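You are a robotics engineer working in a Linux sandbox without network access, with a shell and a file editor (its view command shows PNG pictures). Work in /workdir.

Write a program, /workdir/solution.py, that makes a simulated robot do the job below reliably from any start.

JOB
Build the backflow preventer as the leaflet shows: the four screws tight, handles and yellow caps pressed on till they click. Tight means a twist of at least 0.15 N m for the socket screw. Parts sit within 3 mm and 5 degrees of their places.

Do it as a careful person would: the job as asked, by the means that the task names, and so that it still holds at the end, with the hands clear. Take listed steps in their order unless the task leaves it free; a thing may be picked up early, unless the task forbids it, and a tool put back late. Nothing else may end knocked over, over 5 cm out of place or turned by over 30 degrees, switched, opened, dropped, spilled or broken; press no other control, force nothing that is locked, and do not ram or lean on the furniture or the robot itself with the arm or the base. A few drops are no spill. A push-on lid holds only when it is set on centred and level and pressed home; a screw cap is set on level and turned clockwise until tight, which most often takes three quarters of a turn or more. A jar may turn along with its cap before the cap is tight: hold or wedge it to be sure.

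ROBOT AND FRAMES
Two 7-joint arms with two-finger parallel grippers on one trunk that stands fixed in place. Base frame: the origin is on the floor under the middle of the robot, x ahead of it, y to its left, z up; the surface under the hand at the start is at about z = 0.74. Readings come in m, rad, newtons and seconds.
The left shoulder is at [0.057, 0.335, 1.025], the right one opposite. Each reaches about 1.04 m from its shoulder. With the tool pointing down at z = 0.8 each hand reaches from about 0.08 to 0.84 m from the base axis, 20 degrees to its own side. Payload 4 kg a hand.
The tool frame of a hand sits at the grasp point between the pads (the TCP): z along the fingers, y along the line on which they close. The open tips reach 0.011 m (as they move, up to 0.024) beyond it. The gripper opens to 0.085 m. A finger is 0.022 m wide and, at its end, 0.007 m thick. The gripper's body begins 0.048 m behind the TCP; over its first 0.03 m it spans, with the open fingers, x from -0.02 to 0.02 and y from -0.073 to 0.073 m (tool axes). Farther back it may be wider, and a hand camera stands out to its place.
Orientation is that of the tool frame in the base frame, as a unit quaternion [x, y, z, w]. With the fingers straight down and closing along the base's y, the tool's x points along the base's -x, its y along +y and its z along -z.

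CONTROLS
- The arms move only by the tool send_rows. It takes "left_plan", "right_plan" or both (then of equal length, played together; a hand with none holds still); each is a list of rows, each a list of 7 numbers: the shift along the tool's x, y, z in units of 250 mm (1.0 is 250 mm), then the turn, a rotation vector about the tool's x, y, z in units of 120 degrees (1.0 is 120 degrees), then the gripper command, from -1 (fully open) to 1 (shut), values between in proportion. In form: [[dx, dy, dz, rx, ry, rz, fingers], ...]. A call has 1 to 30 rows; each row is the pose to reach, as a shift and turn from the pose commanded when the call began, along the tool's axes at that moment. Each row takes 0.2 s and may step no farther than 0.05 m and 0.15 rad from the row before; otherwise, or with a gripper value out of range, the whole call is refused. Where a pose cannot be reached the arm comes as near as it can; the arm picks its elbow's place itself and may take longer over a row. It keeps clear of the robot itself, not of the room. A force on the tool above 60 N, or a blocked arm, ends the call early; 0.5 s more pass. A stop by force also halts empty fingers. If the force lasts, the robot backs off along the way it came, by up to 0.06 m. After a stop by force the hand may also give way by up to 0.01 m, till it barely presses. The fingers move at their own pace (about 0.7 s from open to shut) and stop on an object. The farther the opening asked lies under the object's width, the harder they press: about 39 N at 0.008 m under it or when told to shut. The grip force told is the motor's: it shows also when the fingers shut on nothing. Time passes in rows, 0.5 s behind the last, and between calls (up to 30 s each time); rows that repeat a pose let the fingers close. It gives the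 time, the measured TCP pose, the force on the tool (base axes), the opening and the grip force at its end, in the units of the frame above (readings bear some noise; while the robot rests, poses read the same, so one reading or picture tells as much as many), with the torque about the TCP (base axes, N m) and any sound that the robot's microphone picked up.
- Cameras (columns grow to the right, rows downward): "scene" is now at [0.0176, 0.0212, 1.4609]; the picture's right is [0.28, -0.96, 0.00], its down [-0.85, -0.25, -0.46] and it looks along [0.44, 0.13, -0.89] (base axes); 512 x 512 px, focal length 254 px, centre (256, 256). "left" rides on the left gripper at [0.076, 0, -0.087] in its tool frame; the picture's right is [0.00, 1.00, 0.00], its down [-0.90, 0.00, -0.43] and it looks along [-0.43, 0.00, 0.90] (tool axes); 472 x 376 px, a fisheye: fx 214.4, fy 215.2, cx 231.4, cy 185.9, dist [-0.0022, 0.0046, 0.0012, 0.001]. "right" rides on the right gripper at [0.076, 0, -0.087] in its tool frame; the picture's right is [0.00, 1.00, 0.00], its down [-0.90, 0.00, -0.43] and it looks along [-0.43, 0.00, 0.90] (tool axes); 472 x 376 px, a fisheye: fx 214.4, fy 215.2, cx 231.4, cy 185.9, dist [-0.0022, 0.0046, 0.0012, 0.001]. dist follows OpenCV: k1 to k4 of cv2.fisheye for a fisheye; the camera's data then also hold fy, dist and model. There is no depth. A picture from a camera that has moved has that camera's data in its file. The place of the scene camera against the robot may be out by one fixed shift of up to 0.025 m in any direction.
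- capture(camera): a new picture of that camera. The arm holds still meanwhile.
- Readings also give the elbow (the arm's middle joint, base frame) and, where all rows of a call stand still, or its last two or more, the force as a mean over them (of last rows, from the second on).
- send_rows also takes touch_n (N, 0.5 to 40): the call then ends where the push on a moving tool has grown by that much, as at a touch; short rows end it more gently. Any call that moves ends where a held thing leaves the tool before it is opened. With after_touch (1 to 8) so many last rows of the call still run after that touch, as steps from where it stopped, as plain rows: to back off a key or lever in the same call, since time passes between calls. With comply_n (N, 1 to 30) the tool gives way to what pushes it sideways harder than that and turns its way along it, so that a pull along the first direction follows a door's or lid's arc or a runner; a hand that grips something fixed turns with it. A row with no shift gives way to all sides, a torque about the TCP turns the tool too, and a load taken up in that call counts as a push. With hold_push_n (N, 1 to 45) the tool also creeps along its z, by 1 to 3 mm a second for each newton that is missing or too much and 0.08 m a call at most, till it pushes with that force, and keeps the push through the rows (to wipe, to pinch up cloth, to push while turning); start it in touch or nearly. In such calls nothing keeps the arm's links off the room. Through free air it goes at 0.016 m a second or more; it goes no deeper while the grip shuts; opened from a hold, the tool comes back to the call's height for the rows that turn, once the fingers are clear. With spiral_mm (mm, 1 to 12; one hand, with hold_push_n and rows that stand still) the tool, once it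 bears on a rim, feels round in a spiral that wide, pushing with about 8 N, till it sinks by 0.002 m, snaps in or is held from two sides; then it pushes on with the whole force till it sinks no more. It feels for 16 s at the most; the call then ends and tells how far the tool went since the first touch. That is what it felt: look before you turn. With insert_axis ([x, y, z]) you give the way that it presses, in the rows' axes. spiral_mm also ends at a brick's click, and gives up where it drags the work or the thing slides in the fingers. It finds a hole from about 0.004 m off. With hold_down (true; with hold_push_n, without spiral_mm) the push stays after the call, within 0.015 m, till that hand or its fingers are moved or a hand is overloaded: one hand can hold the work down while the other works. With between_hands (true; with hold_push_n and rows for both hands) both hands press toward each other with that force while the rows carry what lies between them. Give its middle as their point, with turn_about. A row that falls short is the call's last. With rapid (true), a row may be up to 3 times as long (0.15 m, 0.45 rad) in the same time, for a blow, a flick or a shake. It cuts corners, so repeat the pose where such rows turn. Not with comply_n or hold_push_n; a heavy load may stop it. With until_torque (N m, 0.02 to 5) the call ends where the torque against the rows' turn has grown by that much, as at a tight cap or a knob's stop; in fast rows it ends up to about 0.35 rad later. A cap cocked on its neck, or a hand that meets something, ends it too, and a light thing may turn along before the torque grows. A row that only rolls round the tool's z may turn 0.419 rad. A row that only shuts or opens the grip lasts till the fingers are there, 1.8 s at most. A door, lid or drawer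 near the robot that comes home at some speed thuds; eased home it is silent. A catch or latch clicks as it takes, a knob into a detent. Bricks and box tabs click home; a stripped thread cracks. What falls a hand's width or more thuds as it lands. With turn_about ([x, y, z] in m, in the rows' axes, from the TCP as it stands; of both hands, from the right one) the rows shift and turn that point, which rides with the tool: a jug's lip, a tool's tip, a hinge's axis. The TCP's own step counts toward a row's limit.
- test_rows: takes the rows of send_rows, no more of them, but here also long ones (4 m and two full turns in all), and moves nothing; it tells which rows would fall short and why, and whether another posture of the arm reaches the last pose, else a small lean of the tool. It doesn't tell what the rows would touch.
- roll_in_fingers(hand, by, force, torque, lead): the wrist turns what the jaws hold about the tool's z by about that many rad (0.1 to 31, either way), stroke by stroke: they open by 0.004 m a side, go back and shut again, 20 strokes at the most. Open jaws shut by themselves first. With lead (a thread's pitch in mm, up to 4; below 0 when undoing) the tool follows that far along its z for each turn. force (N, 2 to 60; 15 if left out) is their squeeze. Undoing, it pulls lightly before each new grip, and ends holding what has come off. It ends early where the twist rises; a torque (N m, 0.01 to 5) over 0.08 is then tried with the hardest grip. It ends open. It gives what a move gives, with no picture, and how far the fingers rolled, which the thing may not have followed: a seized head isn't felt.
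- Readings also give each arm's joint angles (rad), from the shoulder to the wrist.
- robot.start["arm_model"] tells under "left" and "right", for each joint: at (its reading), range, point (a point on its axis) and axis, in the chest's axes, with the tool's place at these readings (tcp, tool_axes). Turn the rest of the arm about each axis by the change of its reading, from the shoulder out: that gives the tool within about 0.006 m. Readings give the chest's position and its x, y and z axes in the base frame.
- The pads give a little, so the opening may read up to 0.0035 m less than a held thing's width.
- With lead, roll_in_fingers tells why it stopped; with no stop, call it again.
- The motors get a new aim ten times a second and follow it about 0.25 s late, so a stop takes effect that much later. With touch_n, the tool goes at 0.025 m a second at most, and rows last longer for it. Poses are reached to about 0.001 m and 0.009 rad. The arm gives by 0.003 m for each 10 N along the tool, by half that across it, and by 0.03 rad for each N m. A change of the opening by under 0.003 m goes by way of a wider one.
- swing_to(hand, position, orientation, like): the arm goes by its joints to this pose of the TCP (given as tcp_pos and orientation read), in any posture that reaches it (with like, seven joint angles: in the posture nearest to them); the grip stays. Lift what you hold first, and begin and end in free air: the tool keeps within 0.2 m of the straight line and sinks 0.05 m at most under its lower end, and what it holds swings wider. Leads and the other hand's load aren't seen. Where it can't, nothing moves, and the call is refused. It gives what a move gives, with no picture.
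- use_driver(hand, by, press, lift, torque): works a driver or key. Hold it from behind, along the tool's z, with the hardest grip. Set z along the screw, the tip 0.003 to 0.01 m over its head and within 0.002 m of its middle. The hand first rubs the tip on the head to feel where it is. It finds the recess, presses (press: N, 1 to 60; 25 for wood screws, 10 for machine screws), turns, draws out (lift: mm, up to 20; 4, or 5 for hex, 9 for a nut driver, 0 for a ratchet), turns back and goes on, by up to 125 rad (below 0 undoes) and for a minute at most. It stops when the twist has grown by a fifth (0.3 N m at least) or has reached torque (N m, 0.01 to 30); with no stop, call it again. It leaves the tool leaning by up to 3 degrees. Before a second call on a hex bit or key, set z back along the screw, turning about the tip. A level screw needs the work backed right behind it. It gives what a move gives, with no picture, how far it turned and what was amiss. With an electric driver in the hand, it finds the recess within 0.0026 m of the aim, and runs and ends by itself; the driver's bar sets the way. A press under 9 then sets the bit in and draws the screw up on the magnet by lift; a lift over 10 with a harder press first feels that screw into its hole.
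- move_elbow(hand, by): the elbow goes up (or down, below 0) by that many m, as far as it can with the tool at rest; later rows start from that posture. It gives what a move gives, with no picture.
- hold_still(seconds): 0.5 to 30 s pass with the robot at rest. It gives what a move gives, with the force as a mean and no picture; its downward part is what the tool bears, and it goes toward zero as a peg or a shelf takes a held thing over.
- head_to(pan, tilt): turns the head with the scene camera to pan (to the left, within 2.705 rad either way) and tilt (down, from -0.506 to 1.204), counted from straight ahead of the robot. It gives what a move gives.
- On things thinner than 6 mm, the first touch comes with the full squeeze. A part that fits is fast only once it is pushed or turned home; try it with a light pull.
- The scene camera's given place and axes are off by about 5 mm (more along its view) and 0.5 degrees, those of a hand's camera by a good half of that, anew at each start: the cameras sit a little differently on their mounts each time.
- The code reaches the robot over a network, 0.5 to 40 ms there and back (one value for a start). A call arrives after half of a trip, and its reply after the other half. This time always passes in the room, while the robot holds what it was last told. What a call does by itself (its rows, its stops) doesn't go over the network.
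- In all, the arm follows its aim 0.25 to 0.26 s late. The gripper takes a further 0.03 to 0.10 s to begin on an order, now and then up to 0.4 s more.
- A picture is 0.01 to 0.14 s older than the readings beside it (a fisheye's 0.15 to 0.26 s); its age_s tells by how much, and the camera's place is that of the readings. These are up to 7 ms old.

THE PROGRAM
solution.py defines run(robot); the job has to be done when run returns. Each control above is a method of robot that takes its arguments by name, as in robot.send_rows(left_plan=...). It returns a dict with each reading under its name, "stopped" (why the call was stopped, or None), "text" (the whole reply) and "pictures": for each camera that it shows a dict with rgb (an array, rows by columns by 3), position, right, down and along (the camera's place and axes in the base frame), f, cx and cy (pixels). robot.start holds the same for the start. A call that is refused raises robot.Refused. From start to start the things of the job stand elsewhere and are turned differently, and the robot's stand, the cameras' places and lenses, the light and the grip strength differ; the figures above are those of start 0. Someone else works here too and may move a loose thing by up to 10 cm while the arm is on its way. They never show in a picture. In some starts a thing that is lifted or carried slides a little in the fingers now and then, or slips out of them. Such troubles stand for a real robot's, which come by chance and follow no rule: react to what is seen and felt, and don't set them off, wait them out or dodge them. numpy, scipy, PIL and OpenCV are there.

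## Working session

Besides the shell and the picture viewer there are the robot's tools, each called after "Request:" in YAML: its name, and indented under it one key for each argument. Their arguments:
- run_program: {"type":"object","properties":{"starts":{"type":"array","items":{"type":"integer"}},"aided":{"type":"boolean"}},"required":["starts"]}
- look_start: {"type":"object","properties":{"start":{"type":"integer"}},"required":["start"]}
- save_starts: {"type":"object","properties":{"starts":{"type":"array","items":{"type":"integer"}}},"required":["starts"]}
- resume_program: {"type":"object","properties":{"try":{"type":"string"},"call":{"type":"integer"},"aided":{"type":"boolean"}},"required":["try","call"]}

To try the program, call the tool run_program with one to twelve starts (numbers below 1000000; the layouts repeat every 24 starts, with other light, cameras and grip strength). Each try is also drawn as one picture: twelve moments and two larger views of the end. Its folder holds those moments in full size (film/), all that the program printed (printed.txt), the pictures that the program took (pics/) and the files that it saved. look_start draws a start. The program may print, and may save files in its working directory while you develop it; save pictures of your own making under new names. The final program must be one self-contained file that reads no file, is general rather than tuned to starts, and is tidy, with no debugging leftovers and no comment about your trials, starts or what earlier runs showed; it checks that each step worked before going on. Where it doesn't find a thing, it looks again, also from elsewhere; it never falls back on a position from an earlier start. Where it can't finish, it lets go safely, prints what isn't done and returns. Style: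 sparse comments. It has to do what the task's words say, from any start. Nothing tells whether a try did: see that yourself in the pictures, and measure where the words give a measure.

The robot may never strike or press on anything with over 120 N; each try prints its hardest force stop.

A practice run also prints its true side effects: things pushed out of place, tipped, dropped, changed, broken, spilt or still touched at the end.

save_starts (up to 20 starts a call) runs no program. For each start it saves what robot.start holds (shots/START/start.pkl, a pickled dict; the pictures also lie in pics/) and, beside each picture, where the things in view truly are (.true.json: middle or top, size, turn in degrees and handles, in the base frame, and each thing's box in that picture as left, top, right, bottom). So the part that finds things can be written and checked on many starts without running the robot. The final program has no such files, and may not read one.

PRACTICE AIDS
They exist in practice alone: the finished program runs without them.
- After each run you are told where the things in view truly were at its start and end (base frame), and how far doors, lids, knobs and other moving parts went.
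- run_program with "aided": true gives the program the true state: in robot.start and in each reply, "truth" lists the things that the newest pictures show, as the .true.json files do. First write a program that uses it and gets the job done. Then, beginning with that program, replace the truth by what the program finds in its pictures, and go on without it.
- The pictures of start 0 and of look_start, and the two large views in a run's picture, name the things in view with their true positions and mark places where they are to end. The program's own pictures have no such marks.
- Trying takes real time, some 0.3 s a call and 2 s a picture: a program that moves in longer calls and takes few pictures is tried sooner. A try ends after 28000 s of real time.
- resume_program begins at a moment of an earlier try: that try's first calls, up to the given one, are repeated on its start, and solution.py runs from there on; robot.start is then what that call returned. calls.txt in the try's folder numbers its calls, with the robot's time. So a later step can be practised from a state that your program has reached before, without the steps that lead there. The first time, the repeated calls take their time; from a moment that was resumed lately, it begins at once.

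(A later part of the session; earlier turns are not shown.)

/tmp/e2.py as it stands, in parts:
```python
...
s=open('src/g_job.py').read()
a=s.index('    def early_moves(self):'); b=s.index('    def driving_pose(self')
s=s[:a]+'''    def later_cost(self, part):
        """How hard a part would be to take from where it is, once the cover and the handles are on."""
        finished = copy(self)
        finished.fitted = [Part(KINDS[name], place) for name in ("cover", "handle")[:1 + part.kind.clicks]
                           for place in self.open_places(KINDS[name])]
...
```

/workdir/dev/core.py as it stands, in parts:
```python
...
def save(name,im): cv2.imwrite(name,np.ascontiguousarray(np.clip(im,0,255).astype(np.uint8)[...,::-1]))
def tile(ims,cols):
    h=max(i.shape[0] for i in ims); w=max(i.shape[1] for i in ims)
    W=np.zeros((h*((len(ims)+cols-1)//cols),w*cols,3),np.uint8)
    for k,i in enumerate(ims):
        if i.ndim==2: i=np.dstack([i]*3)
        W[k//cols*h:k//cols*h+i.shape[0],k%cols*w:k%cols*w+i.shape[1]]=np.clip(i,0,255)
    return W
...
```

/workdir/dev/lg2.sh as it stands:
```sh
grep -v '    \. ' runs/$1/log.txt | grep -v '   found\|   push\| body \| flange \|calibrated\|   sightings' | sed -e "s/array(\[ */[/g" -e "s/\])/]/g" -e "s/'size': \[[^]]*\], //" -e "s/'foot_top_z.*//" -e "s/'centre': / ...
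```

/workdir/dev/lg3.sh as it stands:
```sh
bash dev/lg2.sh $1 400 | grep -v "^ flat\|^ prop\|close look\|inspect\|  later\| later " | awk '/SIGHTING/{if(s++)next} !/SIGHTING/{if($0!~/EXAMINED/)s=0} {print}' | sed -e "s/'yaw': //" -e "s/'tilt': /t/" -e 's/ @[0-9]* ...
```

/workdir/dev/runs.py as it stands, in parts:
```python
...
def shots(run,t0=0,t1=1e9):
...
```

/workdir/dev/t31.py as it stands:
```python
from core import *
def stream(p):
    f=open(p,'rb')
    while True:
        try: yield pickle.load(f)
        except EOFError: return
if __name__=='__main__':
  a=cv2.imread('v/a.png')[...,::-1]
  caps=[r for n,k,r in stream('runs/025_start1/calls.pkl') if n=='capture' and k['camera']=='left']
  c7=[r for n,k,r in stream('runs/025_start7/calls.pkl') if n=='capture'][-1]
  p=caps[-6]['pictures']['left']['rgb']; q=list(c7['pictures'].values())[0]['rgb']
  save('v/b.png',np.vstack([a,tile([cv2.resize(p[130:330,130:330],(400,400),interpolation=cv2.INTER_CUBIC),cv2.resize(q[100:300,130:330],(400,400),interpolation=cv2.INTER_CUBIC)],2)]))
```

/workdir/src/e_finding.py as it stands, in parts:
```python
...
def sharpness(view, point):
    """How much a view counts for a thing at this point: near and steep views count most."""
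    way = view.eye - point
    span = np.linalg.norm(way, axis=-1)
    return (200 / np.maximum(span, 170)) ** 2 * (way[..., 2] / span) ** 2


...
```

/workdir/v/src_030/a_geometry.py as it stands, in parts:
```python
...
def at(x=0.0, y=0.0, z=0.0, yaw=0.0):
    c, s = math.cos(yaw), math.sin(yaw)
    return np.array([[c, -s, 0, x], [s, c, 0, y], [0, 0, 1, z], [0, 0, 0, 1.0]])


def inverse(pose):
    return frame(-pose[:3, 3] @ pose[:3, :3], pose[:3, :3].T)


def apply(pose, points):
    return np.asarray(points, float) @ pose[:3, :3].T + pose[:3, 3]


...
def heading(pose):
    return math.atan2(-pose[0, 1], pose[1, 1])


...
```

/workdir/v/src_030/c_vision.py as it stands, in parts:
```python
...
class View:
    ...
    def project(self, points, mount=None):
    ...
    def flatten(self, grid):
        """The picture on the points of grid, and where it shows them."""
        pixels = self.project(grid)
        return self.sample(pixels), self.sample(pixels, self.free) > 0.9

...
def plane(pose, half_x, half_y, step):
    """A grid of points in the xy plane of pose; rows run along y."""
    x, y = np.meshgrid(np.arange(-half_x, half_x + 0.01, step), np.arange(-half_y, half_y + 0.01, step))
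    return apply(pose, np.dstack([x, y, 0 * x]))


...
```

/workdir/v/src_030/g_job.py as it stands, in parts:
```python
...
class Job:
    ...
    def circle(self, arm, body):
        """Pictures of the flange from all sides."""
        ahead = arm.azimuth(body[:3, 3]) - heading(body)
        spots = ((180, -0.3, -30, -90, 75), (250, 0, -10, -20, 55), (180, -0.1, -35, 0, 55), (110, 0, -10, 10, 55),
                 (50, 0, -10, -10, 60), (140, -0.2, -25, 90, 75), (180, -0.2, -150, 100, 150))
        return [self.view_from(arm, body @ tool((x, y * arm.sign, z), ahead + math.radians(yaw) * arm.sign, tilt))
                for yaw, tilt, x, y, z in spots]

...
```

```bash
cd /workdir; bash dev/lg3.sh 030_start21 | head -90; echo ------; bash dev/lg3.sh 030_start12 | tail -40
```

```text
 94.5 ITEM gasket None
 94.5 PLAN gasket right cost 7.7 tilt 0.1 w 56+14 [-53.7 234.6 -42. ] -> [0. 0. 0.] tilt 0.15
 157.2 DONE gasket
 157.2 PLAN cover right cost 9.4 tilt 0.7 w 80+14 [-223.4 184.8 -60. ] -> [-230. 135. -32.4] tilt 0.61
 245.9 EXAMINED cover 4 ([276.3 , 235.0, 755.5 ], [0., 0., 1.]) TRUE {[0.276, 0.235, 0.756], 130.0, t0, 
 245.9 ITEM coverS None
 245.9 PLAN cover right cost 1.1 tilt 0.0 w 56+14 [-218.5 194.6 -60. ] -> [0. 0. 3.] tilt 0.00
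 308.2 DONE coverS
 308.2 ITEM screw* 9
 308.2 PLAN screw right cost 0.1 tilt 0.0 w 13+14 [-74.6 88.4 -60. ] -> [18. 58. -1.] tilt 0.00
 330.9 DROPPED screw [490.1 106.1 851.1 ]
 331.6 TROUBLE dropped
 358.6 SIGHTING screw 0.5 [420.1 127.4 756.5 ] [0. 0. 1.]
 429.7 EXAMINED screw 4 ([419.9, 126.9, 756.5 ], [0., 0., 1.]) TRUE {[0.4, 0.127, 0.756], -149.0, t0, 
 429.7 PLAN screw left cost 0.1 tilt 0.0 w 13+14 [-183.8 -72.4 -60. ] -> [ 18. -58. -1.] tilt 0.00
 475.3 TROUBLE the screw is not where it was
 495.9 SIGHTING screw 0.1 [307.2 -65.9 756.5 ] [ 0. -0. -1.]
 566.4 EXAMINED screw 4 ([310.7, -62.3, 744.9 ], [-0.0, -0.9, 0.1]) TRUE {[0.311, -0.063, 0.745], 178.0, t83, 
 566.4 PLAN screw left cost 18.8 tilt 0.7 w 13+14 [-182.8 -86.4 -57.0] -> [-140.8 143.1 -57.0] tilt 0.71
 607.0 TROUBLE the screw slipped out of the fingers
 610.6 GAVE UP screw* the screw slipped out of the fingers
 610.6 ITEM handle* 11
 610.6 PLAN handle right cost 1.3 tilt 0.0 w 18+14 [-238.7 41.9 -60. ] -> [ 0. 130. -3.] tilt 0.00
 634.4 DROPPED handle [408.0 137.8 828.3 ]
 635.2 TROUBLE dropped
 661.1 SIGHTING handle 0.6 [322.2 108.8 749.1] [0. 0. 1.]
 734.2 EXAMINED handle 4 ([322.1, 108.6, 749.1], [0., 0., 1.]) TRUE {[0.322, 0.108, 0.749], -138.0, t0, 
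 734.2 PLAN handle right cost 1.4 tilt 0.0 w 18+14 [-172.6 68.2 -60. ] -> [ 0. -130. -3.] tilt 0.00
 800.6 DONE handle*
------
 92.7 ITEM gasket None
 92.7 PLAN gasket left cost 8.0 tilt 0.0 w 56+14 [-97.4 246.0 -42. ] -> [0. 0. 0.] tilt 0.00
 162.2 DONE gasket
 162.2 PLAN cover right cost 8.4 tilt 0.7 w 56+14 [-219.6 200.5 -60. ] -> [-260. 60. 9.3] tilt 0.95
 239.2 EXAMINED cover 4 ([435.9, 123.2, 766.1], [0.2, -0.1, -0.9]) TRUE {[0.435, 0.124, 0.766], -20.0, t163, 
 239.2 ITEM coverU None
 239.2 PLAN cover right cost 24.5 tilt 0.2 w 56+14 [-212.3 35.5 -18.9] -> [-245. 105. -29.] tilt 0.00
 349.8 EXAMINED cover 4 ([400.3, 194.7, 755.5 ], [0., 0., -1.]) TRUE {[0.4, 0.195, 0.756], 119.0, t180, 
 349.8 PLAN cover right cost 18.3 tilt 0.9 w 56+14 [-244.7 104.3 -29. ] -> [-287.4 75.8 -1.9] tilt 1.16
 457.2 EXAMINED cover 4 None TRUE {[-0.254, 0.403, 0.016], 112.0, t0, 
 512.2 SIGHTING cover 0.1 [529.2 361.6 755.5 ] [-0. 0. -1.]
 581.3 EXAMINED cover 4 None TRUE {[-0.254, 0.403, 0.016], 112.0, t0, 
 686.1 EXAMINED cover 4 None TRUE {[-0.254, 0.403, 0.016], 112.0, t0, 
 759.3 EXAMINED cover 4 None TRUE {[-0.254, 0.403, 0.016], 112.0, t0, 
 832.9 EXAMINED cover 4 None TRUE {[-0.254, 0.403, 0.016], 112.0, t0, 
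 947.7 EXAMINED cover 4 None TRUE {[-0.254, 0.403, 0.016], 112.0, t0, 
1018.1 EXAMINED cover 4 None TRUE {[-0.254, 0.403, 0.016], 112.0, t0, 
1018.1 TROUBLE a cover was not found
1052.5 GAVE UP coverU a cover was not found
```

```bash
cd /workdir; ls runs/030_start12 | head; cat dev/runs.py; cat dev/c4.py; awk '$1>340 && $1<460' runs/030_start12/log.txt | cut -c1-260 | head -30; sed -n 1,5p runs/030_start12/calls.txt
```

```text
calls.pkl
calls.txt
film
film.png
log.txt
pics
printed.txt
solution.py
from t31 import *
import re
def mounts(run):
    l=[x for x in open(f'/workdir/runs/{run}/log.txt') if 'calibrated' in x][0]
    g=[np.array(a.split(),float) for a in re.findall(r'\[([^\]]*)\]',l)]; yaw=float(re.search(r'\] ([-0-9.]+) \[',l).group(1))
    b=at(*g[0][:2],800,np.radians(yaw)); return b,[m/[1,1,1,1e3,1e3,1e3] for m in g[1:]]
def shots(run,t0=0,t1=1e9):
    b,ms=mounts(run); M={}; last=None; out=[]; now=0
    for n,k,r in stream(f'/workdir/runs/{run}/calls.pkl'):
        if isinstance(r,str): continue
        now=r.get('time',now)
        if 'left_tcp_pos' in r: last=r
        if n=='capture' and k['camera']!='scene':
            sd=k['camera']
            if sd not in M: M[sd]=ms[len(M)]
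            if t0<=now<=t1:
                P=frame(1000*np.array(last[sd+'_tcp_pos']),Rotation.from_quat(last[sd+'_orientation']).as_matrix())
                v=hand_view(r['pictures'][sd],P,1000*last[sd+'_finger_gap'],M[sd]); v.t=now; v.tool=P; v.side=sd; v.truth=r.get('truth',()); v.gap=1000*last[sd+'_finger_gap']; out.append(v)
    return b,out
def spot(v,p,half=35,size=200):
    return crop(v,Shape([disc(half,0,1)]),at(*p),size,1.0,dots=False)
from runs import *
ims=[]
for run,t0,t1,p in (('029_start3',290,341,(500,-12,750)),('029_start4',500,571,(470,-45,750)),('029_start6',170,240,(473,232,760))):
    b,V=shots(run,t0,t1)
    for v in V[:4]: ims.append(spot(v,p,75,300))
    print(len(V))
save('v/a.png',tile(ims,4))
 340.2 #136     . send_rows r 11 {'touch_n': 7} [400.2 201.6 816.5] gap 84.6 grip 0.0 F [-0.3, 0.1, 0.9] T [-0.01, -0.02, -0.02] q [ 0.98  1.09 -0.18  0.82  0.26  1.37  0.55] 
 340.2 #137     . capture right
 342.0 #138     . send_rows r 6  [400.2 201.4 914.4] gap 84.6 grip 0.0 F [-0.5, -0.4, -0.6] T [0.0, 0.0, -0.02] q [ 0.99  1.01 -0.19  0.67  0.24  1.6   0.58] 
 344.8 #139     . send_rows r 11  [384.  197.5 915.1] gap 84.6 grip 0.0 F [0.0, 0.2, -0.2] T [0.0, 0.0, 0.02] q [ 1.    0.79 -0.36  1.22  0.65  1.16  1.58] 
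 349.8 #140     . send_rows r 11 {'touch_n': 7} [385.4 195.9 813.1] gap 84.6 grip 0.1 F [0.5, -0.1, 0.1] T [0.01, 0.01, 0.01] q [ 1.02  0.91 -0.3   1.33  0.73  0.94  1.45] 
 349.8 #141     . capture right
 349.8 #141    sightings 
 349.8 #142     . capture right
 349.8 #142 EXAMINED cover 4 (array([400.36, 194.76, 755.5 ]), array([ 0.,  0., -1.])) TRUE {'centre': [0.4, 0.195, 0.756], 'size': [0.138, 0.056, 0.032], 'yaw': 119.0, 'tilt': 180, 'foot_top_z': [0.74, 0.772]} @1734
 349.8 #142 PLAN cover right cost 18.3 tilt 0.98 w 56+14 [-244.72  104.38  -29.  ] -> [-287.47   75.86   -1.94] tilt 1.16 @1752
 385.1 #143     . send_rows r 6  [385.4 195.1 914.6] gap 70.0 grip 0.1 F [0.5, -0.2, 0.1] T [0.01, -0.02, -0.04] q [ 0.99  0.78 -0.36  1.23  0.66  1.15  1.57] 
 389.7 #144     . send_rows r 20  [415.1 157.7 915.3] gap 70.0 grip 0.1 F [-0.8, 0.1, -0.3] T [0.0, 0.0, -0.02] q [ 0.67  0.98 -0.24  0.82 -0.17  1.53  0.2 ] 
 393.8 #145     . send_rows r 18  [442.3 120.8 915.6] gap 70.0 grip 0.0 F [0.5, -0.3, 0.4] T [-0.02, 0.04, 0.01] q [ 0.34  0.88 -0.14  1.42 -0.96  1.19 -0.95] 
 399.3 #146     . send_rows r 12 {'touch_n': 7} [440.7 123.9 803. ] gap 70.0 grip 0.0 F [0.0, -0.2, -0.2] T [-0.04, -0.02, -0.02] q [ 0.33  1.08 -0.16  1.43 -1.01  1.06 -0.75] 
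 401.8 #147     . send_rows r 10 {'touch_n': 5} [421.1 157.4 775.6] gap 70.0 grip 0.0 F [-0.2, -0.2, -0.3] T [-0.02, 0.04, -0.03] q [ 0.39  1.14 -0.19  1.42 -1.05  0.99 -0.74] 
 403.5 #148     . send_rows r 1  [421.5 157.7 776.7] gap 56.1 grip 44.1 F [-0.3, 0.0, 2.7] T [0.02, 0.02, 0.0] q [ 0.39  1.14 -0.19  1.42 -1.05  0.99 -0.74] 
 405.4 #149     . send_rows r 7  [442.1 121.2 802.7] gap 56.1 grip 44.6 F [0.0, 0.0, -0.9] T [-0.01, 0.0, 0.01] q [ 0.34  1.08 -0.14  1.42 -1.02  1.08 -0.76] 
 407.4 #150     . send_rows r 7  [441.8 121.5 926.4] gap 56.1 grip 45.1 F [0.7, 0.6, -1.3] T [0.0, -0.03, -0.01] q [ 0.35  0.86 -0.13  1.41 -0.96  1.21 -0.96] 
 412.1 #151     . send_rows r 20  [406.7 139.7 903.7] gap 56.1 grip 44.1 F [-1.5, -0.1, 0.1] T [0.01, 0.04, -0.02] q [ 0.81  0.62 -0.17  1.51  0.11  0.77  0.05] 
 415.8 #152     . send_rows r 16  [382.4 152.2 980.8] gap 56.1 grip 43.9 F [0.2, 0.1, -1.4] T [0.0, -0.03, 0.0] q [ 0.24  1.27 -1.03  0.85 -0.17  1.59  1.77] 
 418.1 #153     . move_elbow r 0 {'by': 0.06665464697556103} [381.9 152.2 980.2] gap 56.1 grip 44.0 F [-0.9, -0.7, -1.2] T [-0.01, -0.04, -0.01] q [ 0.44  1.1  -0.28  0.87 -0.77  1.74  2.07] 
 421.2 #154     . send_rows r 13  [382.2 153.1 851.3] gap 56.1 grip 44.0 F [-0.2, 0.1, -1.3] T [-0.04, -0.06, 0.0] q [ 0.45  1.28 -0.26  0.9  -0.74  1.62  2.24] 
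 424.8 #155     . send_rows r 15 {'touch_n': 4} [381.6 152.2 822.5] gap 56.1 grip 44.5 F [-0.7, 0.7, -1.0] T [0.0, 0.0, 0.01] q [ 0.45  1.33 -0.23  0.88 -0.75  1.61  2.28] 
 425.8 #156     . hold_still r 0 {'seconds': 0.5} [381.5 152.2 822.3] gap 56.1 grip 44.1 F [0.1, 0.5, -1.2] T [-0.02, -0.03, 0.0] q [ 0.45  1.33 -0.23  0.88 -0.75  1.61  2.28] 
 426.7 #157     . send_rows r 1  [381.6 152.2 822.5] gap 63.3 grip 0.0 F [0.7, 0.1, 0.5] T [0.02, 0.01, -0.01] q [ 0.45  1.33 -0.23  0.88 -0.75  1.61  2.28] heard: thud
 429.3 #158     . send_rows r 10  [381.8 152.1 868. ] gap 63.3 grip 0.0 F [0.7, -0.7, -0.2] T [0.01, 0.01, 0.03] q [ 0.45  1.25 -0.25  0.9  -0.75  1.64  2.23] 
 430.4 #159     . send_rows r 3  [382.  152.2 914.8] gap 85.4 grip 0.1 F [0.1, -0.1, 0.3] T [0.02, 0.0, 0.0] q [ 0.44  1.18 -0.27  0.91 -0.75  1.67  2.17] 
 435.3 #160     . send_rows r 20  [384.3 144.4 915.2] gap 85.4 grip 0.0 F [0.5, -0.2, -0.3] T [0.02, -0.01, 0.01] q [ 1.61  0.86  1.11  1.42 -0.72  1.16 -0.27] 
 438.0 #161     . send_rows r 11  [385.2 138.7 914.3] gap 85.4 grip 0.1 F [-0.1, -0.2, 0.6] T [0.01, -0.01, -0.01] q [ 1.37  0.89  1.15  1.46 -1.15  1.44 -1.21] 
 440.3 #162     . move_elbow r 0 {'by': 0.07326179780611915} [385.5 139.3 914.6] gap 85.4 grip 0.1 F [0.1, -0.4, -0.2] T [-0.01, -0.02, -0.01] q [ 0.99  0.66  0.35  1.45 -0.64  1.06 -1.51] 
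1 1.4 s send_rows
2 10.4 s swing_to
3 11.7 s send_rows
4 19.6 s swing_to
5 19.6 s capture
```

```bash
cd /workdir; export OMP_NUM_THREADS=1 OPENBLAS_NUM_THREADS=1; ls runs/030_start12/film; grep calibrated runs/030_start12/log.txt | cut -c1-200; cat > dev/c11.py <<'E'
from runs import *
b,V=shots('030_start12',335,460)
print(b[:3,3],np.degrees(heading(b)), apply(b,(-320,94.5,-60)))
ims=[]
for v in V[:6]:
    im=np.ascontiguousarray(v.rgb.astype(np.uint8))
    px=v.project(apply(b,np.array([(-320,94.5,-60.),(-260,60,-60)])))
    for p in np.reshape(px,(-1,2)): cv2.circle(im,(int(p[0]),int(p[1])),4,(255,0,0),-1)
    ims.append(im); print(v.t)
save('v/a.png',tile(ims,3))
E
timeout 300 python3 dev/c11.py
```

```text
00_0s.png
01_26s.png
02_56s.png
03_87s.png
04_144s.png
05_187s.png
06_269s.png
07_340s.png
08_448s.png
09_611s.png
10_863s.png
11_1056s.png
  92.7 #55 calibrated [645.02  90.26 801.11] -0.03 [ 0.58 -0.11  0.42  4.77  0.28 -2.02] [-3.46  4.88 -3.67 -0.18 -1.84  0.01]
[645.02  90.26 800.  ] -0.029999999999999992 [325.07 184.93 740.  ]
340.2
349.8
349.8
441.7
446.7
452.1
```

View /workdir/v/a.png

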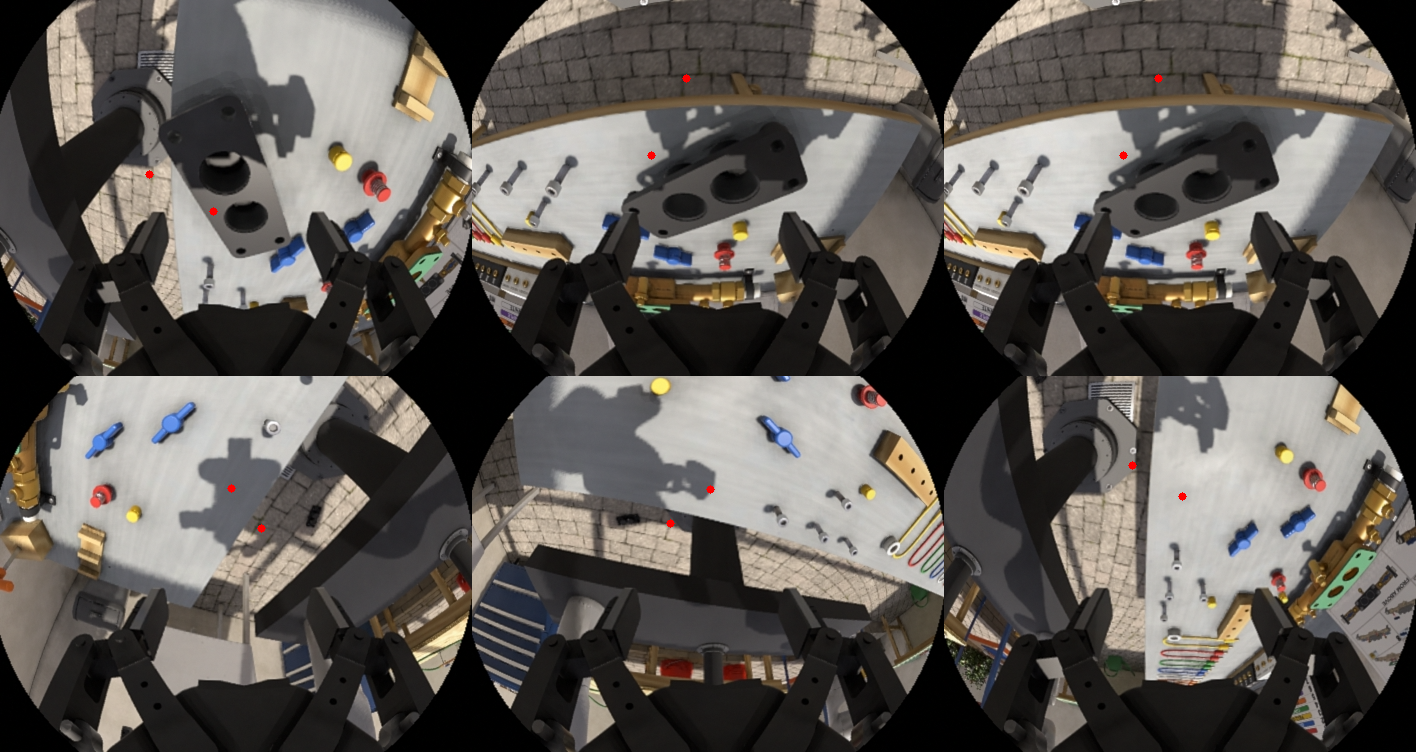

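```bash
cd /workdir; export OMP_NUM_THREADS=1 OPENBLAS_NUM_THREADS=1; cat > dev/c12.py <<'E'
from runs import *
import sys
ims=[]
for k in range(24):
    run=('029_start%d' if k<12 else '030_start%d')%k
    try: b,V=shots(run,0,45)
    except Exception as e: print(k,e); continue
    grid=plane(b@at(-230,-20,-60),130,420,3)
    acc=0;w=0
    for v in V[:3]:
        im,seen=v.flatten(grid); s=sharpness(v,grid)**3*seen
        acc=acc+im*s[...,None]; w=w+s
    im=np.clip(acc/(w[...,None]+1e-9),0,255).astype(np.uint8)
    loc=apply(inverse(b),grid)
    for x,c in ((-260,(255,0,0)),(-300,(0,0,255))):
        im[(np.abs(loc[...,0]-x)<1.6)&(np.round(loc[...,1]/20)%2==0)]=c
    im=np.ascontiguousarray(im); cv2.putText(im,str(k),(2,14),0,0.5,(0,255,0),1)
    ims.append(im)
print(ims[0].shape)
save('v/a.png',tile(ims,12 if ims[0].shape[0]>ims[0].shape[1] else 4))
E
timeout 550 python3 dev/c12.py
```

```text
0 [Errno 2] No such file or directory: '/workdir/runs/029_start0/log.txt'
(281, 87, 3)
```

View /workdir/v/a.png

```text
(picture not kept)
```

```bash
cd /workdir; for k in 14 18 19; do echo "== $k"; bash dev/lg3.sh 030_start$k 135 | grep -v "ITEM\|SIGHTING" | head -48; done
```

```text
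== 14
 94.0 PLAN gasket left cost 7.0 tilt 0.0 w 56+14 [-160.8 152.1 -42. ] -> [0. 0. 0.] tilt 0.00
 139.0 DROPPED gasket [432.7 141.0 799.2 ]
 139.7 TROUBLE dropped
 236.4 EXAMINED gasket 4 ([436.4, 138.9, 759.6 ], [0., 0., 1.]) TRUE {[0.436, 0.139, 0.759], -125.0, t0, 
 236.4 PLAN gasket right cost 6.5 tilt 0.0 w 56+14 [-158.5 148.8 -42. ] -> [0. 0. 0.] tilt 0.00
 300.4 DONE gasket*
 300.4 PLAN cover right cost 11.6 tilt 0.6 w 56+14 [-183.1 30.3 -60. ] -> [-260. 60. 9.3] tilt 1.10
 366.9 EXAMINED cover 4 ([400. , 29.2, 755.5 ], [0., 0., -1.]) TRUE {[0.4, 0.029, 0.756], 153.0, t180, 
 366.9 PLAN cover right cost 24.4 tilt 0.0 w 56+14 [-194.9 39.1 -29. ] -> [-125. 30. -29.] tilt 0.00
 479.2 EXAMINED cover 4 ([468.6, 19.3, 755.5 ], [0., 0., -1.]) TRUE {[0.469, 0.0, 0.756], -180.0, t180, 
 479.2 PLAN cover right cost 18.8 tilt 0.9 w 56+14 [-126.3 29.2 -29. ] -> [-109.1 2.5 -1.9] tilt 1.16
 576.8 EXAMINED cover 4 ([482.2, 1.8, 755.5 ], [0., 0., 1.]) TRUE {[0.482, 0.002, 0.756], 118.0, t0, 
 576.8 PLAN cover right cost 21.3 tilt 0.0 w 56+14 [-112.6 11.7 -60. ] -> [0. 0. 3.] tilt 0.00
 645.9 DONE coverU
 645.9 PLAN handle right cost 2.6 tilt 0.1 w 18+14 [-47.4 102.5 -60. ] -> [ 0. 130. -3.] tilt 0.15
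 665.4 DROPPED handle [540.8 94.7 788. ]
 666.1 TROUBLE dropped
 754.9 EXAMINED handle 4 ([545.7, 92.9 , 749.1], [0., 0., 1.]) TRUE {[0.546, 0.093, 0.749], 154.0, t0, 
 754.9 PLAN handle right cost 2.1 tilt 0.1 w 18+14 [-49.1 102.8 -60. ] -> [ 0. 130. -3.] tilt 0.15
 826.7 DONE handle*
== 18
 97.0 PLAN gasket right cost 10.0 tilt 0.4 w 56+14 [-92.3 219.5 -42. ] -> [0. 0. 0.] tilt 0.45
 157.4 DONE gasket
 157.4 PLAN cover right cost 16.1 tilt 0.7 w 56+14 [-219.3 193.6 -60. ] -> [-185. 135. 9.3] tilt 0.95
 224.3 EXAMINED cover 4 ([437.9, 179.8, 755.5 ], [0., 0., -1.]) None
 224.3 PLAN cover left cost 44.5 tilt 0.9 w 56+14 [-157.1 90.0 -29. ] -> [-124.1 -32.5 -1.9] tilt 1.16
 339.9 EXAMINED cover 4 ([464.5, 46.0, 755.5 ], [0., 0., 1.]) TRUE {[0.465, 0.046, 0.756], 59.0, t0, 
 339.9 PLAN cover left cost 5.0 tilt 0.0 w 56+14 [-130.4 -43.7 -60. ] -> [0. 0. 3.] tilt 0.00
 403.9 DONE coverU
 403.9 PLAN cap left cost 1.1 tilt 0.0 w 16+14 [ -18.6 -239.1 -60. ] -> [ 0. -90. -3.] tilt 0.00
 426.6 DROPPED cap [585.2 -61.2 857.6 ]
 427.4 TROUBLE dropped
 521.9 EXAMINED cap 4 ([581.1, -113.0, 747.8 ], [0., 0., 1.]) TRUE {[0.582, -0.113, 0.748], -18.0, t0, 
 521.9 PLAN cap left cost 1.0 tilt 0.0 w 16+14 [ -13.7 -202.8 -60. ] -> [ 0. 90. -3.] tilt 0.00
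 578.4 DONE cap*
 578.4 PLAN handle right cost 1.5 tilt 0.0 w 18+14 [-244.5 62.5 -60. ] -> [ 0. -130. -3.] tilt 0.00
 598.6 gap 0.4
 602.1 TROUBLE the fingers missed the handle
 704.9 EXAMINED handle 4 ([420.6, 124.9, 749.1], [0., 0., 1.]) TRUE {[0.421, 0.125, 0.749], 82.0, t0, 
 704.9 PLAN handle left cost 1.1 tilt 0.0 w 18+14 [-174.3 35.0 -60. ] -> [ 0. 130. -3.] tilt 0.00
 754.5 DROPPED handle [597.4 219.0 820.6 ]
 755.3 TROUBLE dropped
 850.1 EXAMINED handle 4 ([690.2, 228.3, 749.1], [-0., 0., -1.]) TRUE {[0.6, 0.228, 0.749], -173.0, t180, 
 850.1 PLAN handle right cost 37.8 tilt 0.5 w 0+0 [ 95.2 138.6 -41.7 ] -> None tilt 0.50
 963.4 EXAMINED handle 4 ([662.6, 210.5, 749.1], [-0., 0., -1.]) TRUE {[0.663, 0.211, 0.749], -173.0, t180, 
 963.4 PLAN handle right cost 38.3 tilt 0.5 w 0+0 [ 67.6 120.8 -41.7 ] -> None tilt 0.50
1063.3 EXAMINED handle 4 ([670.2, 242.0, 749.1], [-0., 0., -1.]) TRUE {[0.6, 0.242, 0.749], -173.0, t180, 
1063.3 PLAN handle left cost 69.3 tilt 0.2 w 53+7 [ 75.1 152.3 -41.7 ] -> [-215. 60. -41.7] tilt 0.20
1181.1 EXAMINED handle 4 ([379.7, 148.9, 749.1], [0., -0., -1.]) TRUE {[0.3, 0.149, 0.749], -121.0, t180, 
1181.1 PLAN handle right cost 19.8 tilt 0.7 w 53+14 [-215.3 59.0 -41.7 ] -> [-250.8 15. -51.6] tilt 0.79
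1304.2 EXAMINED handle 4 ([337.0, 103.8, 748.3], [-1. , 0.0, 0. ]) TRUE {[0.336, 0.104, 0.749], 90.0, t88, 
1304.2 PLAN handle right cost 10.1 tilt 0.7 w 53+14 [-248.8 13.5 -51.6] -> [-260. 75. -57.] tilt 0.79
1414.2 EXAMINED handle 4 ([335.1, 166.8, 749.1], [0., 0., 1.]) TRUE {[0.335, 0.167, 0.749], 58.0, t0, 
1414.2 PLAN handle right cost 0.3 tilt 0.0 w 18+14 [-259.9 76.9 -60. ] -> [ 0. -130. -3.] tilt 0.00
1482.4 DONE handle*
== 19
 92.7 PLAN seat right cost 4.1 tilt 0.0 w 31+14 [-205.7 -171.6 -60. ] -> [ 0. -21. -10.] tilt 0.00
 136.1 DROPPED seat [ 389.0 -131.4 789.8 ]
 136.8 TROUBLE dropped
 236.7 EXAMINED seat 4 ([379.6, -126.5, 749.7], [0., 0., 1.]) TRUE {[0.3, -0.126, 0.7], 140.0, t0, 
 236.7 PLAN seat left cost 3.4 tilt 0.0 w 31+14 [-215.3 -166.5 -60. ] -> [ 0. -21. -10.] tilt 0.00
 290.8 DONE seat*
 290.8 PLAN seat left cost 3.6 tilt 0.0 w 31+14 [-259.0 -241.1 -60. ] -> [ 0. 21. -10.] tilt 0.00
 324.4 DONE seat
 324.4 PLAN poppet left cost 0.0 tilt 0.0 w 15+14 [-119.2 -53.3 -60. ] -> [ 0. -21. -2.] tilt 0.00
 339.4 gap 0.0
 342.6 TROUBLE the fingers missed the poppet
 434.2 EXAMINED poppet 4 ([378.7, -17.6, 755.9 ], [0., 0., 1.]) TRUE {[0.379, -0.018, 0.756], 77.0, t0, 
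 434.2 PLAN poppet left cost 0.0 tilt 0.0 w 15+14 [-216.1 -57.6 -60. ] -> [ 0. -21. -2.] tilt 0.00
 484.8 DROPPED poppet [593.1 20.7 828.5 ]
 485.6 TROUBLE dropped
 575.6 EXAMINED poppet 4 ([474.1, -33.3, 752.9], [-0.0, -0.9, 0.4 ]) TRUE {[0.474, -0.033, 0.753], 31.0, t69, 
 575.6 PLAN poppet left cost 10.4 tilt 0.1 w 26+14 [-119.4 -58.8 -53.4] -> [-170. -60. -60.] tilt 0.98
 685.1 EXAMINED poppet 4 ([426.4, -19.2 , 755.9 ], [0., 0., 1.]) TRUE {[0.426, -0.019, 0.756], 17.0, t0, 
 685.1 PLAN poppet left cost 0.0 tilt 0.0 w 15+14 [-51.5 120.6 -60. ] -> [ 0. 21. -2.] tilt 0.00
 745.4 DONE poppet*
 745.4 PLAN poppet left cost 0.2 tilt 0.0 w 15+14 [-168.5 -59.2 -60. ] -> [ 0. -21. -2.] tilt 0.00
 763.5 DROPPED poppet [594.8 18.3 849. ]
 764.2 TROUBLE dropped
 855.0 EXAMINED poppet 4 ([519.8, 56.7, 751.6], [0.8, 0.4, -0.3]) TRUE {[0.5, 0.057, 0.752], -27.0, t109, 
 855.0 PLAN poppet right cost 21.5 tilt 0.3 w 26+14 [-88.5 10.0 -43.2 ] -> [-162.7 77.3 -53.4] tilt 1.00
 984.8 EXAMINED poppet 4 ([423.5, 125.4, 751.6], [0.5, -0.7, -0.3]) TRUE {[0.422, 0.128, 0.753], -81.0, t69, 
 984.8 PLAN poppet right cost 12.7 tilt 0.5 w 26+14 [-180.1 97.5 -43.2 ] -> [-110. -74.5 -53.4] tilt 0.21
1105.5 EXAMINED poppet 4 ([485.1, -23.0, 751.6], [-0.0, -0.9, -0.3]) TRUE {[0.485, -0.023, 0.752], -59.0, t109, 
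1105.5 PLAN poppet right cost 12.3 tilt 0.1 w 26+14 [-109.1 -48.1 -43.2 ] -> [-177.2 102.6 -53.4] tilt 0.61
1222.5 EXAMINED poppet 4 ([425.5, 130.9, 754.3], [0.5, -0.7, 0.3]) TRUE {[0.426, 0.131, 0.753], 94.0, t69, 
1222.5 PLAN poppet right cost 4.1 tilt 0.7 w 15+14 [-177.2 103.4 -51.1] -> [-170. 90. -60.] tilt 0.45
1344.4 EXAMINED poppet 4 ([425.9, 129.2, 755.9 ], [0., 0., 1.]) TRUE {[0.426, 0.1, 0.756], 168.0, t0, 
1344.4 PLAN poppet right cost 0.0 tilt 0.0 w 15+14 [-168.8 89.2 -60. ] -> [ 0. -21. -2.] tilt 0.00
1397.2 DONE poppet*
```

```bash
cd /workdir; awk '$1>566 && $1<612' runs/030_start21/log.txt | cut -c1-200; cat dev/drop.py | head -120
```

```text
 566.4 #223     . send_rows l 8 {'touch_n': 7} [319.9 -41.6 847.7] gap 85.3 grip 0.0 F [-0.6, -0.2, 0.2] T [-0.02, 0.06, 0.0] q [ 0.89  0.55  0.22  1.92 -0.71  0.73 -1.24] 
 566.4 #224     . capture left
 566.4 #224    sightings 
 566.4 #225     . capture left
 566.4 #225 EXAMINED screw 4 (array([310.71, -62.39, 744.9 ]), array([-0.08, -0.99,  0.12])) TRUE {'centre': [0.311, -0.063, 0.745], 'size': [0.013, 0.013, 0.033], 'yaw': 178.0, 'tilt': 83, 'foot_top_
 566.4 #225 SIGHTING screw 0.18 [437.33 282.18 744.9 ] [-0.99 -0.01  0.12] @2367
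 566.4 #225 SIGHTING screw 0.18 [472.88  95.87 803.33] [0.14 0.11 0.98] @2367
 566.4 #225 PLAN screw left cost 18.8 tilt 0.71 w 13+14 [-182.84  -86.46  -57.09] -> [-140.81  143.19  -57.09] tilt 0.71 @2403
 591.8 #226     . send_rows l 4  [319.8 -41.2 914.9] gap 27.1 grip 0.1 F [0.2, 0.4, 0.9] T [0.0, 0.03, 0.02] q [ 0.93  0.43  0.28  1.85 -0.6   0.89 -1.39] 
 593.3 #227     . send_rows l 5  [314.2 -33.7 914.7] gap 27.1 grip 0.0 F [-0.4, -0.1, -0.2] T [0.01, 0.0, -0.01] q [ 0.63  0.36  0.12  2.23 -1.36  0.69 -0.86] 
 598.7 #228     . send_rows l 12 {'touch_n': 7} [312.2 -32.2 805.5] gap 27.1 grip 0.1 F [0.6, 0.8, 0.1] T [-0.03, 0.02, -0.04] q [ 0.62  0.68  0.1   2.31 -1.84  0.71 -0.26] 
 601.4 #229     . send_rows l 11 {'touch_n': 5} [309.7 -66.  765.5] gap 27.1 grip 0.2 F [0.0, -0.2, -0.5] T [0.02, -0.01, 0.01] q [ 0.7   0.81  0.09  2.26 -2.02  0.74 -0.14] 
 602.2 #230     . send_rows l 1  [311.  -65.7 766.7] gap 27.1 grip 0.0 F [-0.8, 0.6, 0.0] T [0.01, -0.03, 0.0] q [ 0.7   0.81  0.09  2.26 -2.02  0.74 -0.15] 
 603.3 #231     . send_rows l 1  [310.9 -65.7 766.7] gap 12.9 grip 39.2 F [-0.4, -0.4, -0.4] T [0.0, -0.02, 0.0] q [ 0.7   0.81  0.09  2.26 -2.02  0.74 -0.15] 
 605.9 #232     . send_rows l 9  [311.8 -66.4 825.6] gap 0.1 grip 30.7 F [0.3, 0.5, -0.1] T [0.0, -0.01, 0.02] q [ 0.66  0.64  0.05  2.24 -1.79  0.64 -0.41] stopped in row 9 (left hand): the held thin
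 607.0 #233     . send_rows l 1  [311.8 -66.5 825.6] gap 20.2 grip 0.1 F [-0.4, -0.6, 0.7] T [-0.02, 0.0, -0.02] q [ 0.66  0.64  0.05  2.24 -1.79  0.64 -0.41] 
 607.0 #233 TROUBLE the screw slipped out of the fingers @2416
 608.0 #234     . hold_still r 0 {'seconds': 0.5} [ 402.9 -580.2 1000. ] gap 20.3 grip 0.1 F [-0.8, -0.2, 0.3] T [0.01, 0.02, -0.03] q [-0.06  0.38  0.81  1.65 -0.29  1.24  0.3 ] 
 609.1 #235     . hold_still r 0 {'seconds': 0.5} [ 402.9 -580.2 1000. ] gap 20.3 grip 0.1 F [0.1, -0.1, -0.1] T [0.02, 0.0, 0.0] q [-0.06  0.38  0.81  1.65 -0.29  1.24  0.3 ] 
 610.6 #236     . send_rows l 5  [311.9 -67.3 914.5] gap 20.2 grip 0.0 F [-0.2, -0.4, 0.4] T [-0.04, -0.02, 0.02] q [ 0.66  0.39  0.05  2.18 -1.36  0.63 -0.94] 
 610.6 #236 GAVE UP screw* the screw slipped out of the fingers
 610.6 #236 ITEM handle* 11
 610.6 #236 PLAN handle right cost 1.3 tilt 0.00 w 18+14 [-238.74   41.94  -60.  ] -> [  0. 130.  -3.] tilt 0.00 @2420


TABLE_ = [([0.4656, 0.2804, 1.0849, 0.439, -0.1365, 1.0447], 'gasket,coverU,cap*,screw*', 12), ([0.4225, 0.1814, 1.0992, 0.5115, -0.1835, 1.033], 'gasket,coverS,screw*,cap*', 13), ([0.441, 0.1297, 1.0871, 0.4162, -0.1955, 1.1103], 'gasket*,coverU,handle*', 14), ([0.4918, 0.231, 1.0652, 0.4856, -0.2444, 1.0579], 'gasket*,coverS,cap*', 15), ([0.4661, 0.2798, 1.0383, 0.3728, -0.0495, 1.0295], 'gasket,cover*,screw*,cap*', 16), ([0.48, 0.2552, 1.0139, 0.4942, -0.2262, 1.0658], 'gasket*,cover*,handle*', 17), ([0.4754, 0.2638, 1.0495, 0.4528, -0.0799, 1.0908], 'gasket,coverU,cap*,handle*', 18), ([0.4447, 0.1175, 1.0604, 0.4504, -0.304, 1.0829], 'seat*,seat,poppet*,poppet*', 19), ([0.4373, 0.1421, 1.0472, 0.4069, -0.214, 1.0987], 'E,gasket,cover*,cap*', 20), ([0.4311, 0.16, 1.0621, 0.4042, -0.2196, 1.0889], 'gasket,coverS,screw*,handle*', 21),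 ([0.4555, 0.2962, 1.0994, 0.4995, -0.2149, 1.0259], 'seat*,seat*,poppet*,cap*', 22), ([0.4118, 0.2045, 1.0919, 0.4081, -0.212, 1.1106], 'gasket*,cover*,screw*', 23)]
SEED_ = 200
_send = Arm.send
DROP = [None]
def send(self, rows, **options):
    if self.load and DROP[0] is not None:
        if DROP[0] < len(rows) and not options:
            k, DROP[0], load, self.load = DROP[0], None, self.load, None
            self.command, shut = float(max(1 - 2 * (load.width + 8) / OPEN, -1)), self.command
            plan = [[*map(float, row), shut if i < k else self.command] for i, row in enumerate(rows[:k + 3])]
            self.call(self.robot.send_rows, **{self.side + "_plan": plan})
            log('DROPPED', load.part.kind.name, (self.pose @ load.held)[:3, 3])
            self.fingers(load.width + 8)
            raise Failed('dropped')
        DROP[0] = max(DROP[0] - len(rows), 0)
    _send(self, rows, **options)
Arm.send = send
SLIDE_ = [np.eye(4)]
_key_hold, _take_key, _insert = Bench.key_hold, Job.take_key, Job.insert
def key_hold(self, key, screws):
    o = _key_hold(self, key, screws)
    return replace(o, grasp=o.grasp @ SLIDE_[0])
def take_key(self, screws):
    _take_key(self, screws); load = self.arm.load
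    log('TRUE HELD', load.held[:3, 3], load.held[:3, 2], self.arm.gap); load.held = SLIDE_[0] @ load.held; log('BELIEF', load.held[:3, 3], load.held[:3, 2])
    SLIDE_[0] = np.eye(4)
def insert(self, place):
    load = self.arm.load
    if load.part.kind is KEY and len(SLIDE_) > 1:
        load.held = SLIDE_.pop() @ load.held; log('BELIEF', load.held[:3, 3], load.held[:3, 2])
    _insert(self, place)
Bench.key_hold, Job.take_key, Job.insert = key_hold, take_key, insert
def topple(self, how):
    bench, kind = self.bench, KINDS['cover']; part = bench.stock(kind)[0]
    stances = [spin(x=s * 1.7) if how == 'U' else spin(y=s * 1.4) for s in (1, -1)]
    stances = [shifted(s, -kind.shape.lowest(s) * UP) for s in stances]
    picks = bench.grasps(part, kind.grips + kind.side_grips, (14, 7)); choices = []
    for stance in stances:
        good = best_grips(picks, 16, lambda g: setting_cost(kind, g, stance))
        for spot in bench.free_spots(part):
            around = bench.surroundings(spot, part)
            for k in range(6):
                place = spot @ at(yaw=k * PI / 6) @ stance
                choices.append((place, combine(picks, releases(self.arms, kind, place, around, good), None, extra=around.cost(kind.shape, [spot @ at(z=1, yaw=k * PI / 6)]))))
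    place, option = best_choice(choices)
    if option.cost < math.inf: self.persist(self.advance, part, place, option, tries=1)
    else: log('NO TOPPLE')
def build(self):
    here = np.array(list(self.robot.start['left_tcp_pos']) + list(self.robot.start['right_tcp_pos']))
    _, todo, s = min(TABLE_, key=lambda t: np.linalg.norm(here - t[0]))
    rng = np.random.default_rng(s + SEED_)
    self.survey()
    for item in todo.split(','):
        try:
            if item == 'T': self.tighten(); continue
            if item == 'E':
                for move in self.bench.early_moves():
                    with suppress(Failed):
                        self.persist(self.advance, *move, tries=1)
                continue
            if item[0] == 'K':
                log('ITEM', item)
                x, z, p = map(float, item[1:].split('/')); SLIDE_[:] = [at(x, 0, z) @ spin(y=p), at(-5, 0, 1) @ spin(y=-0.04)]
                screws = [p for p in self.bench.fitted if p.kind.shape is SCREW]
                for screw in screws: self.persist(self.run_down, screw)
                self.persist(self.tighten_with_key, screws, tries=2); log('DONE', item); continue
            kind = KINDS[item.strip('*!US')]
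            if item[-1] in 'US': topple(self, item[-1])
            if '!' in item:
                part = min(self.bench.stock(kind), key=lambda p: distance(p.pose, self.bench.table))
                self.bench.fitted += [Part(kind, p) for p in self.bench.open_places(kind)[1:]]
                self.bench.loose = [p for p in self.bench.loose if p is part or p.kind is not kind]
            DROP[0] = int(rng.integers(3, 21)) if '*' in item else None
            log('ITEM', item, DROP[0])
            self.persist(self.fit_next, kind, tries=3)
            log('DONE', item)
        except Failed as trouble:
            log('GAVE UP', item, trouble); print('GAVE UP', item, trouble)
        if _CLOCK[0] > 750: break
Job.build = build
```

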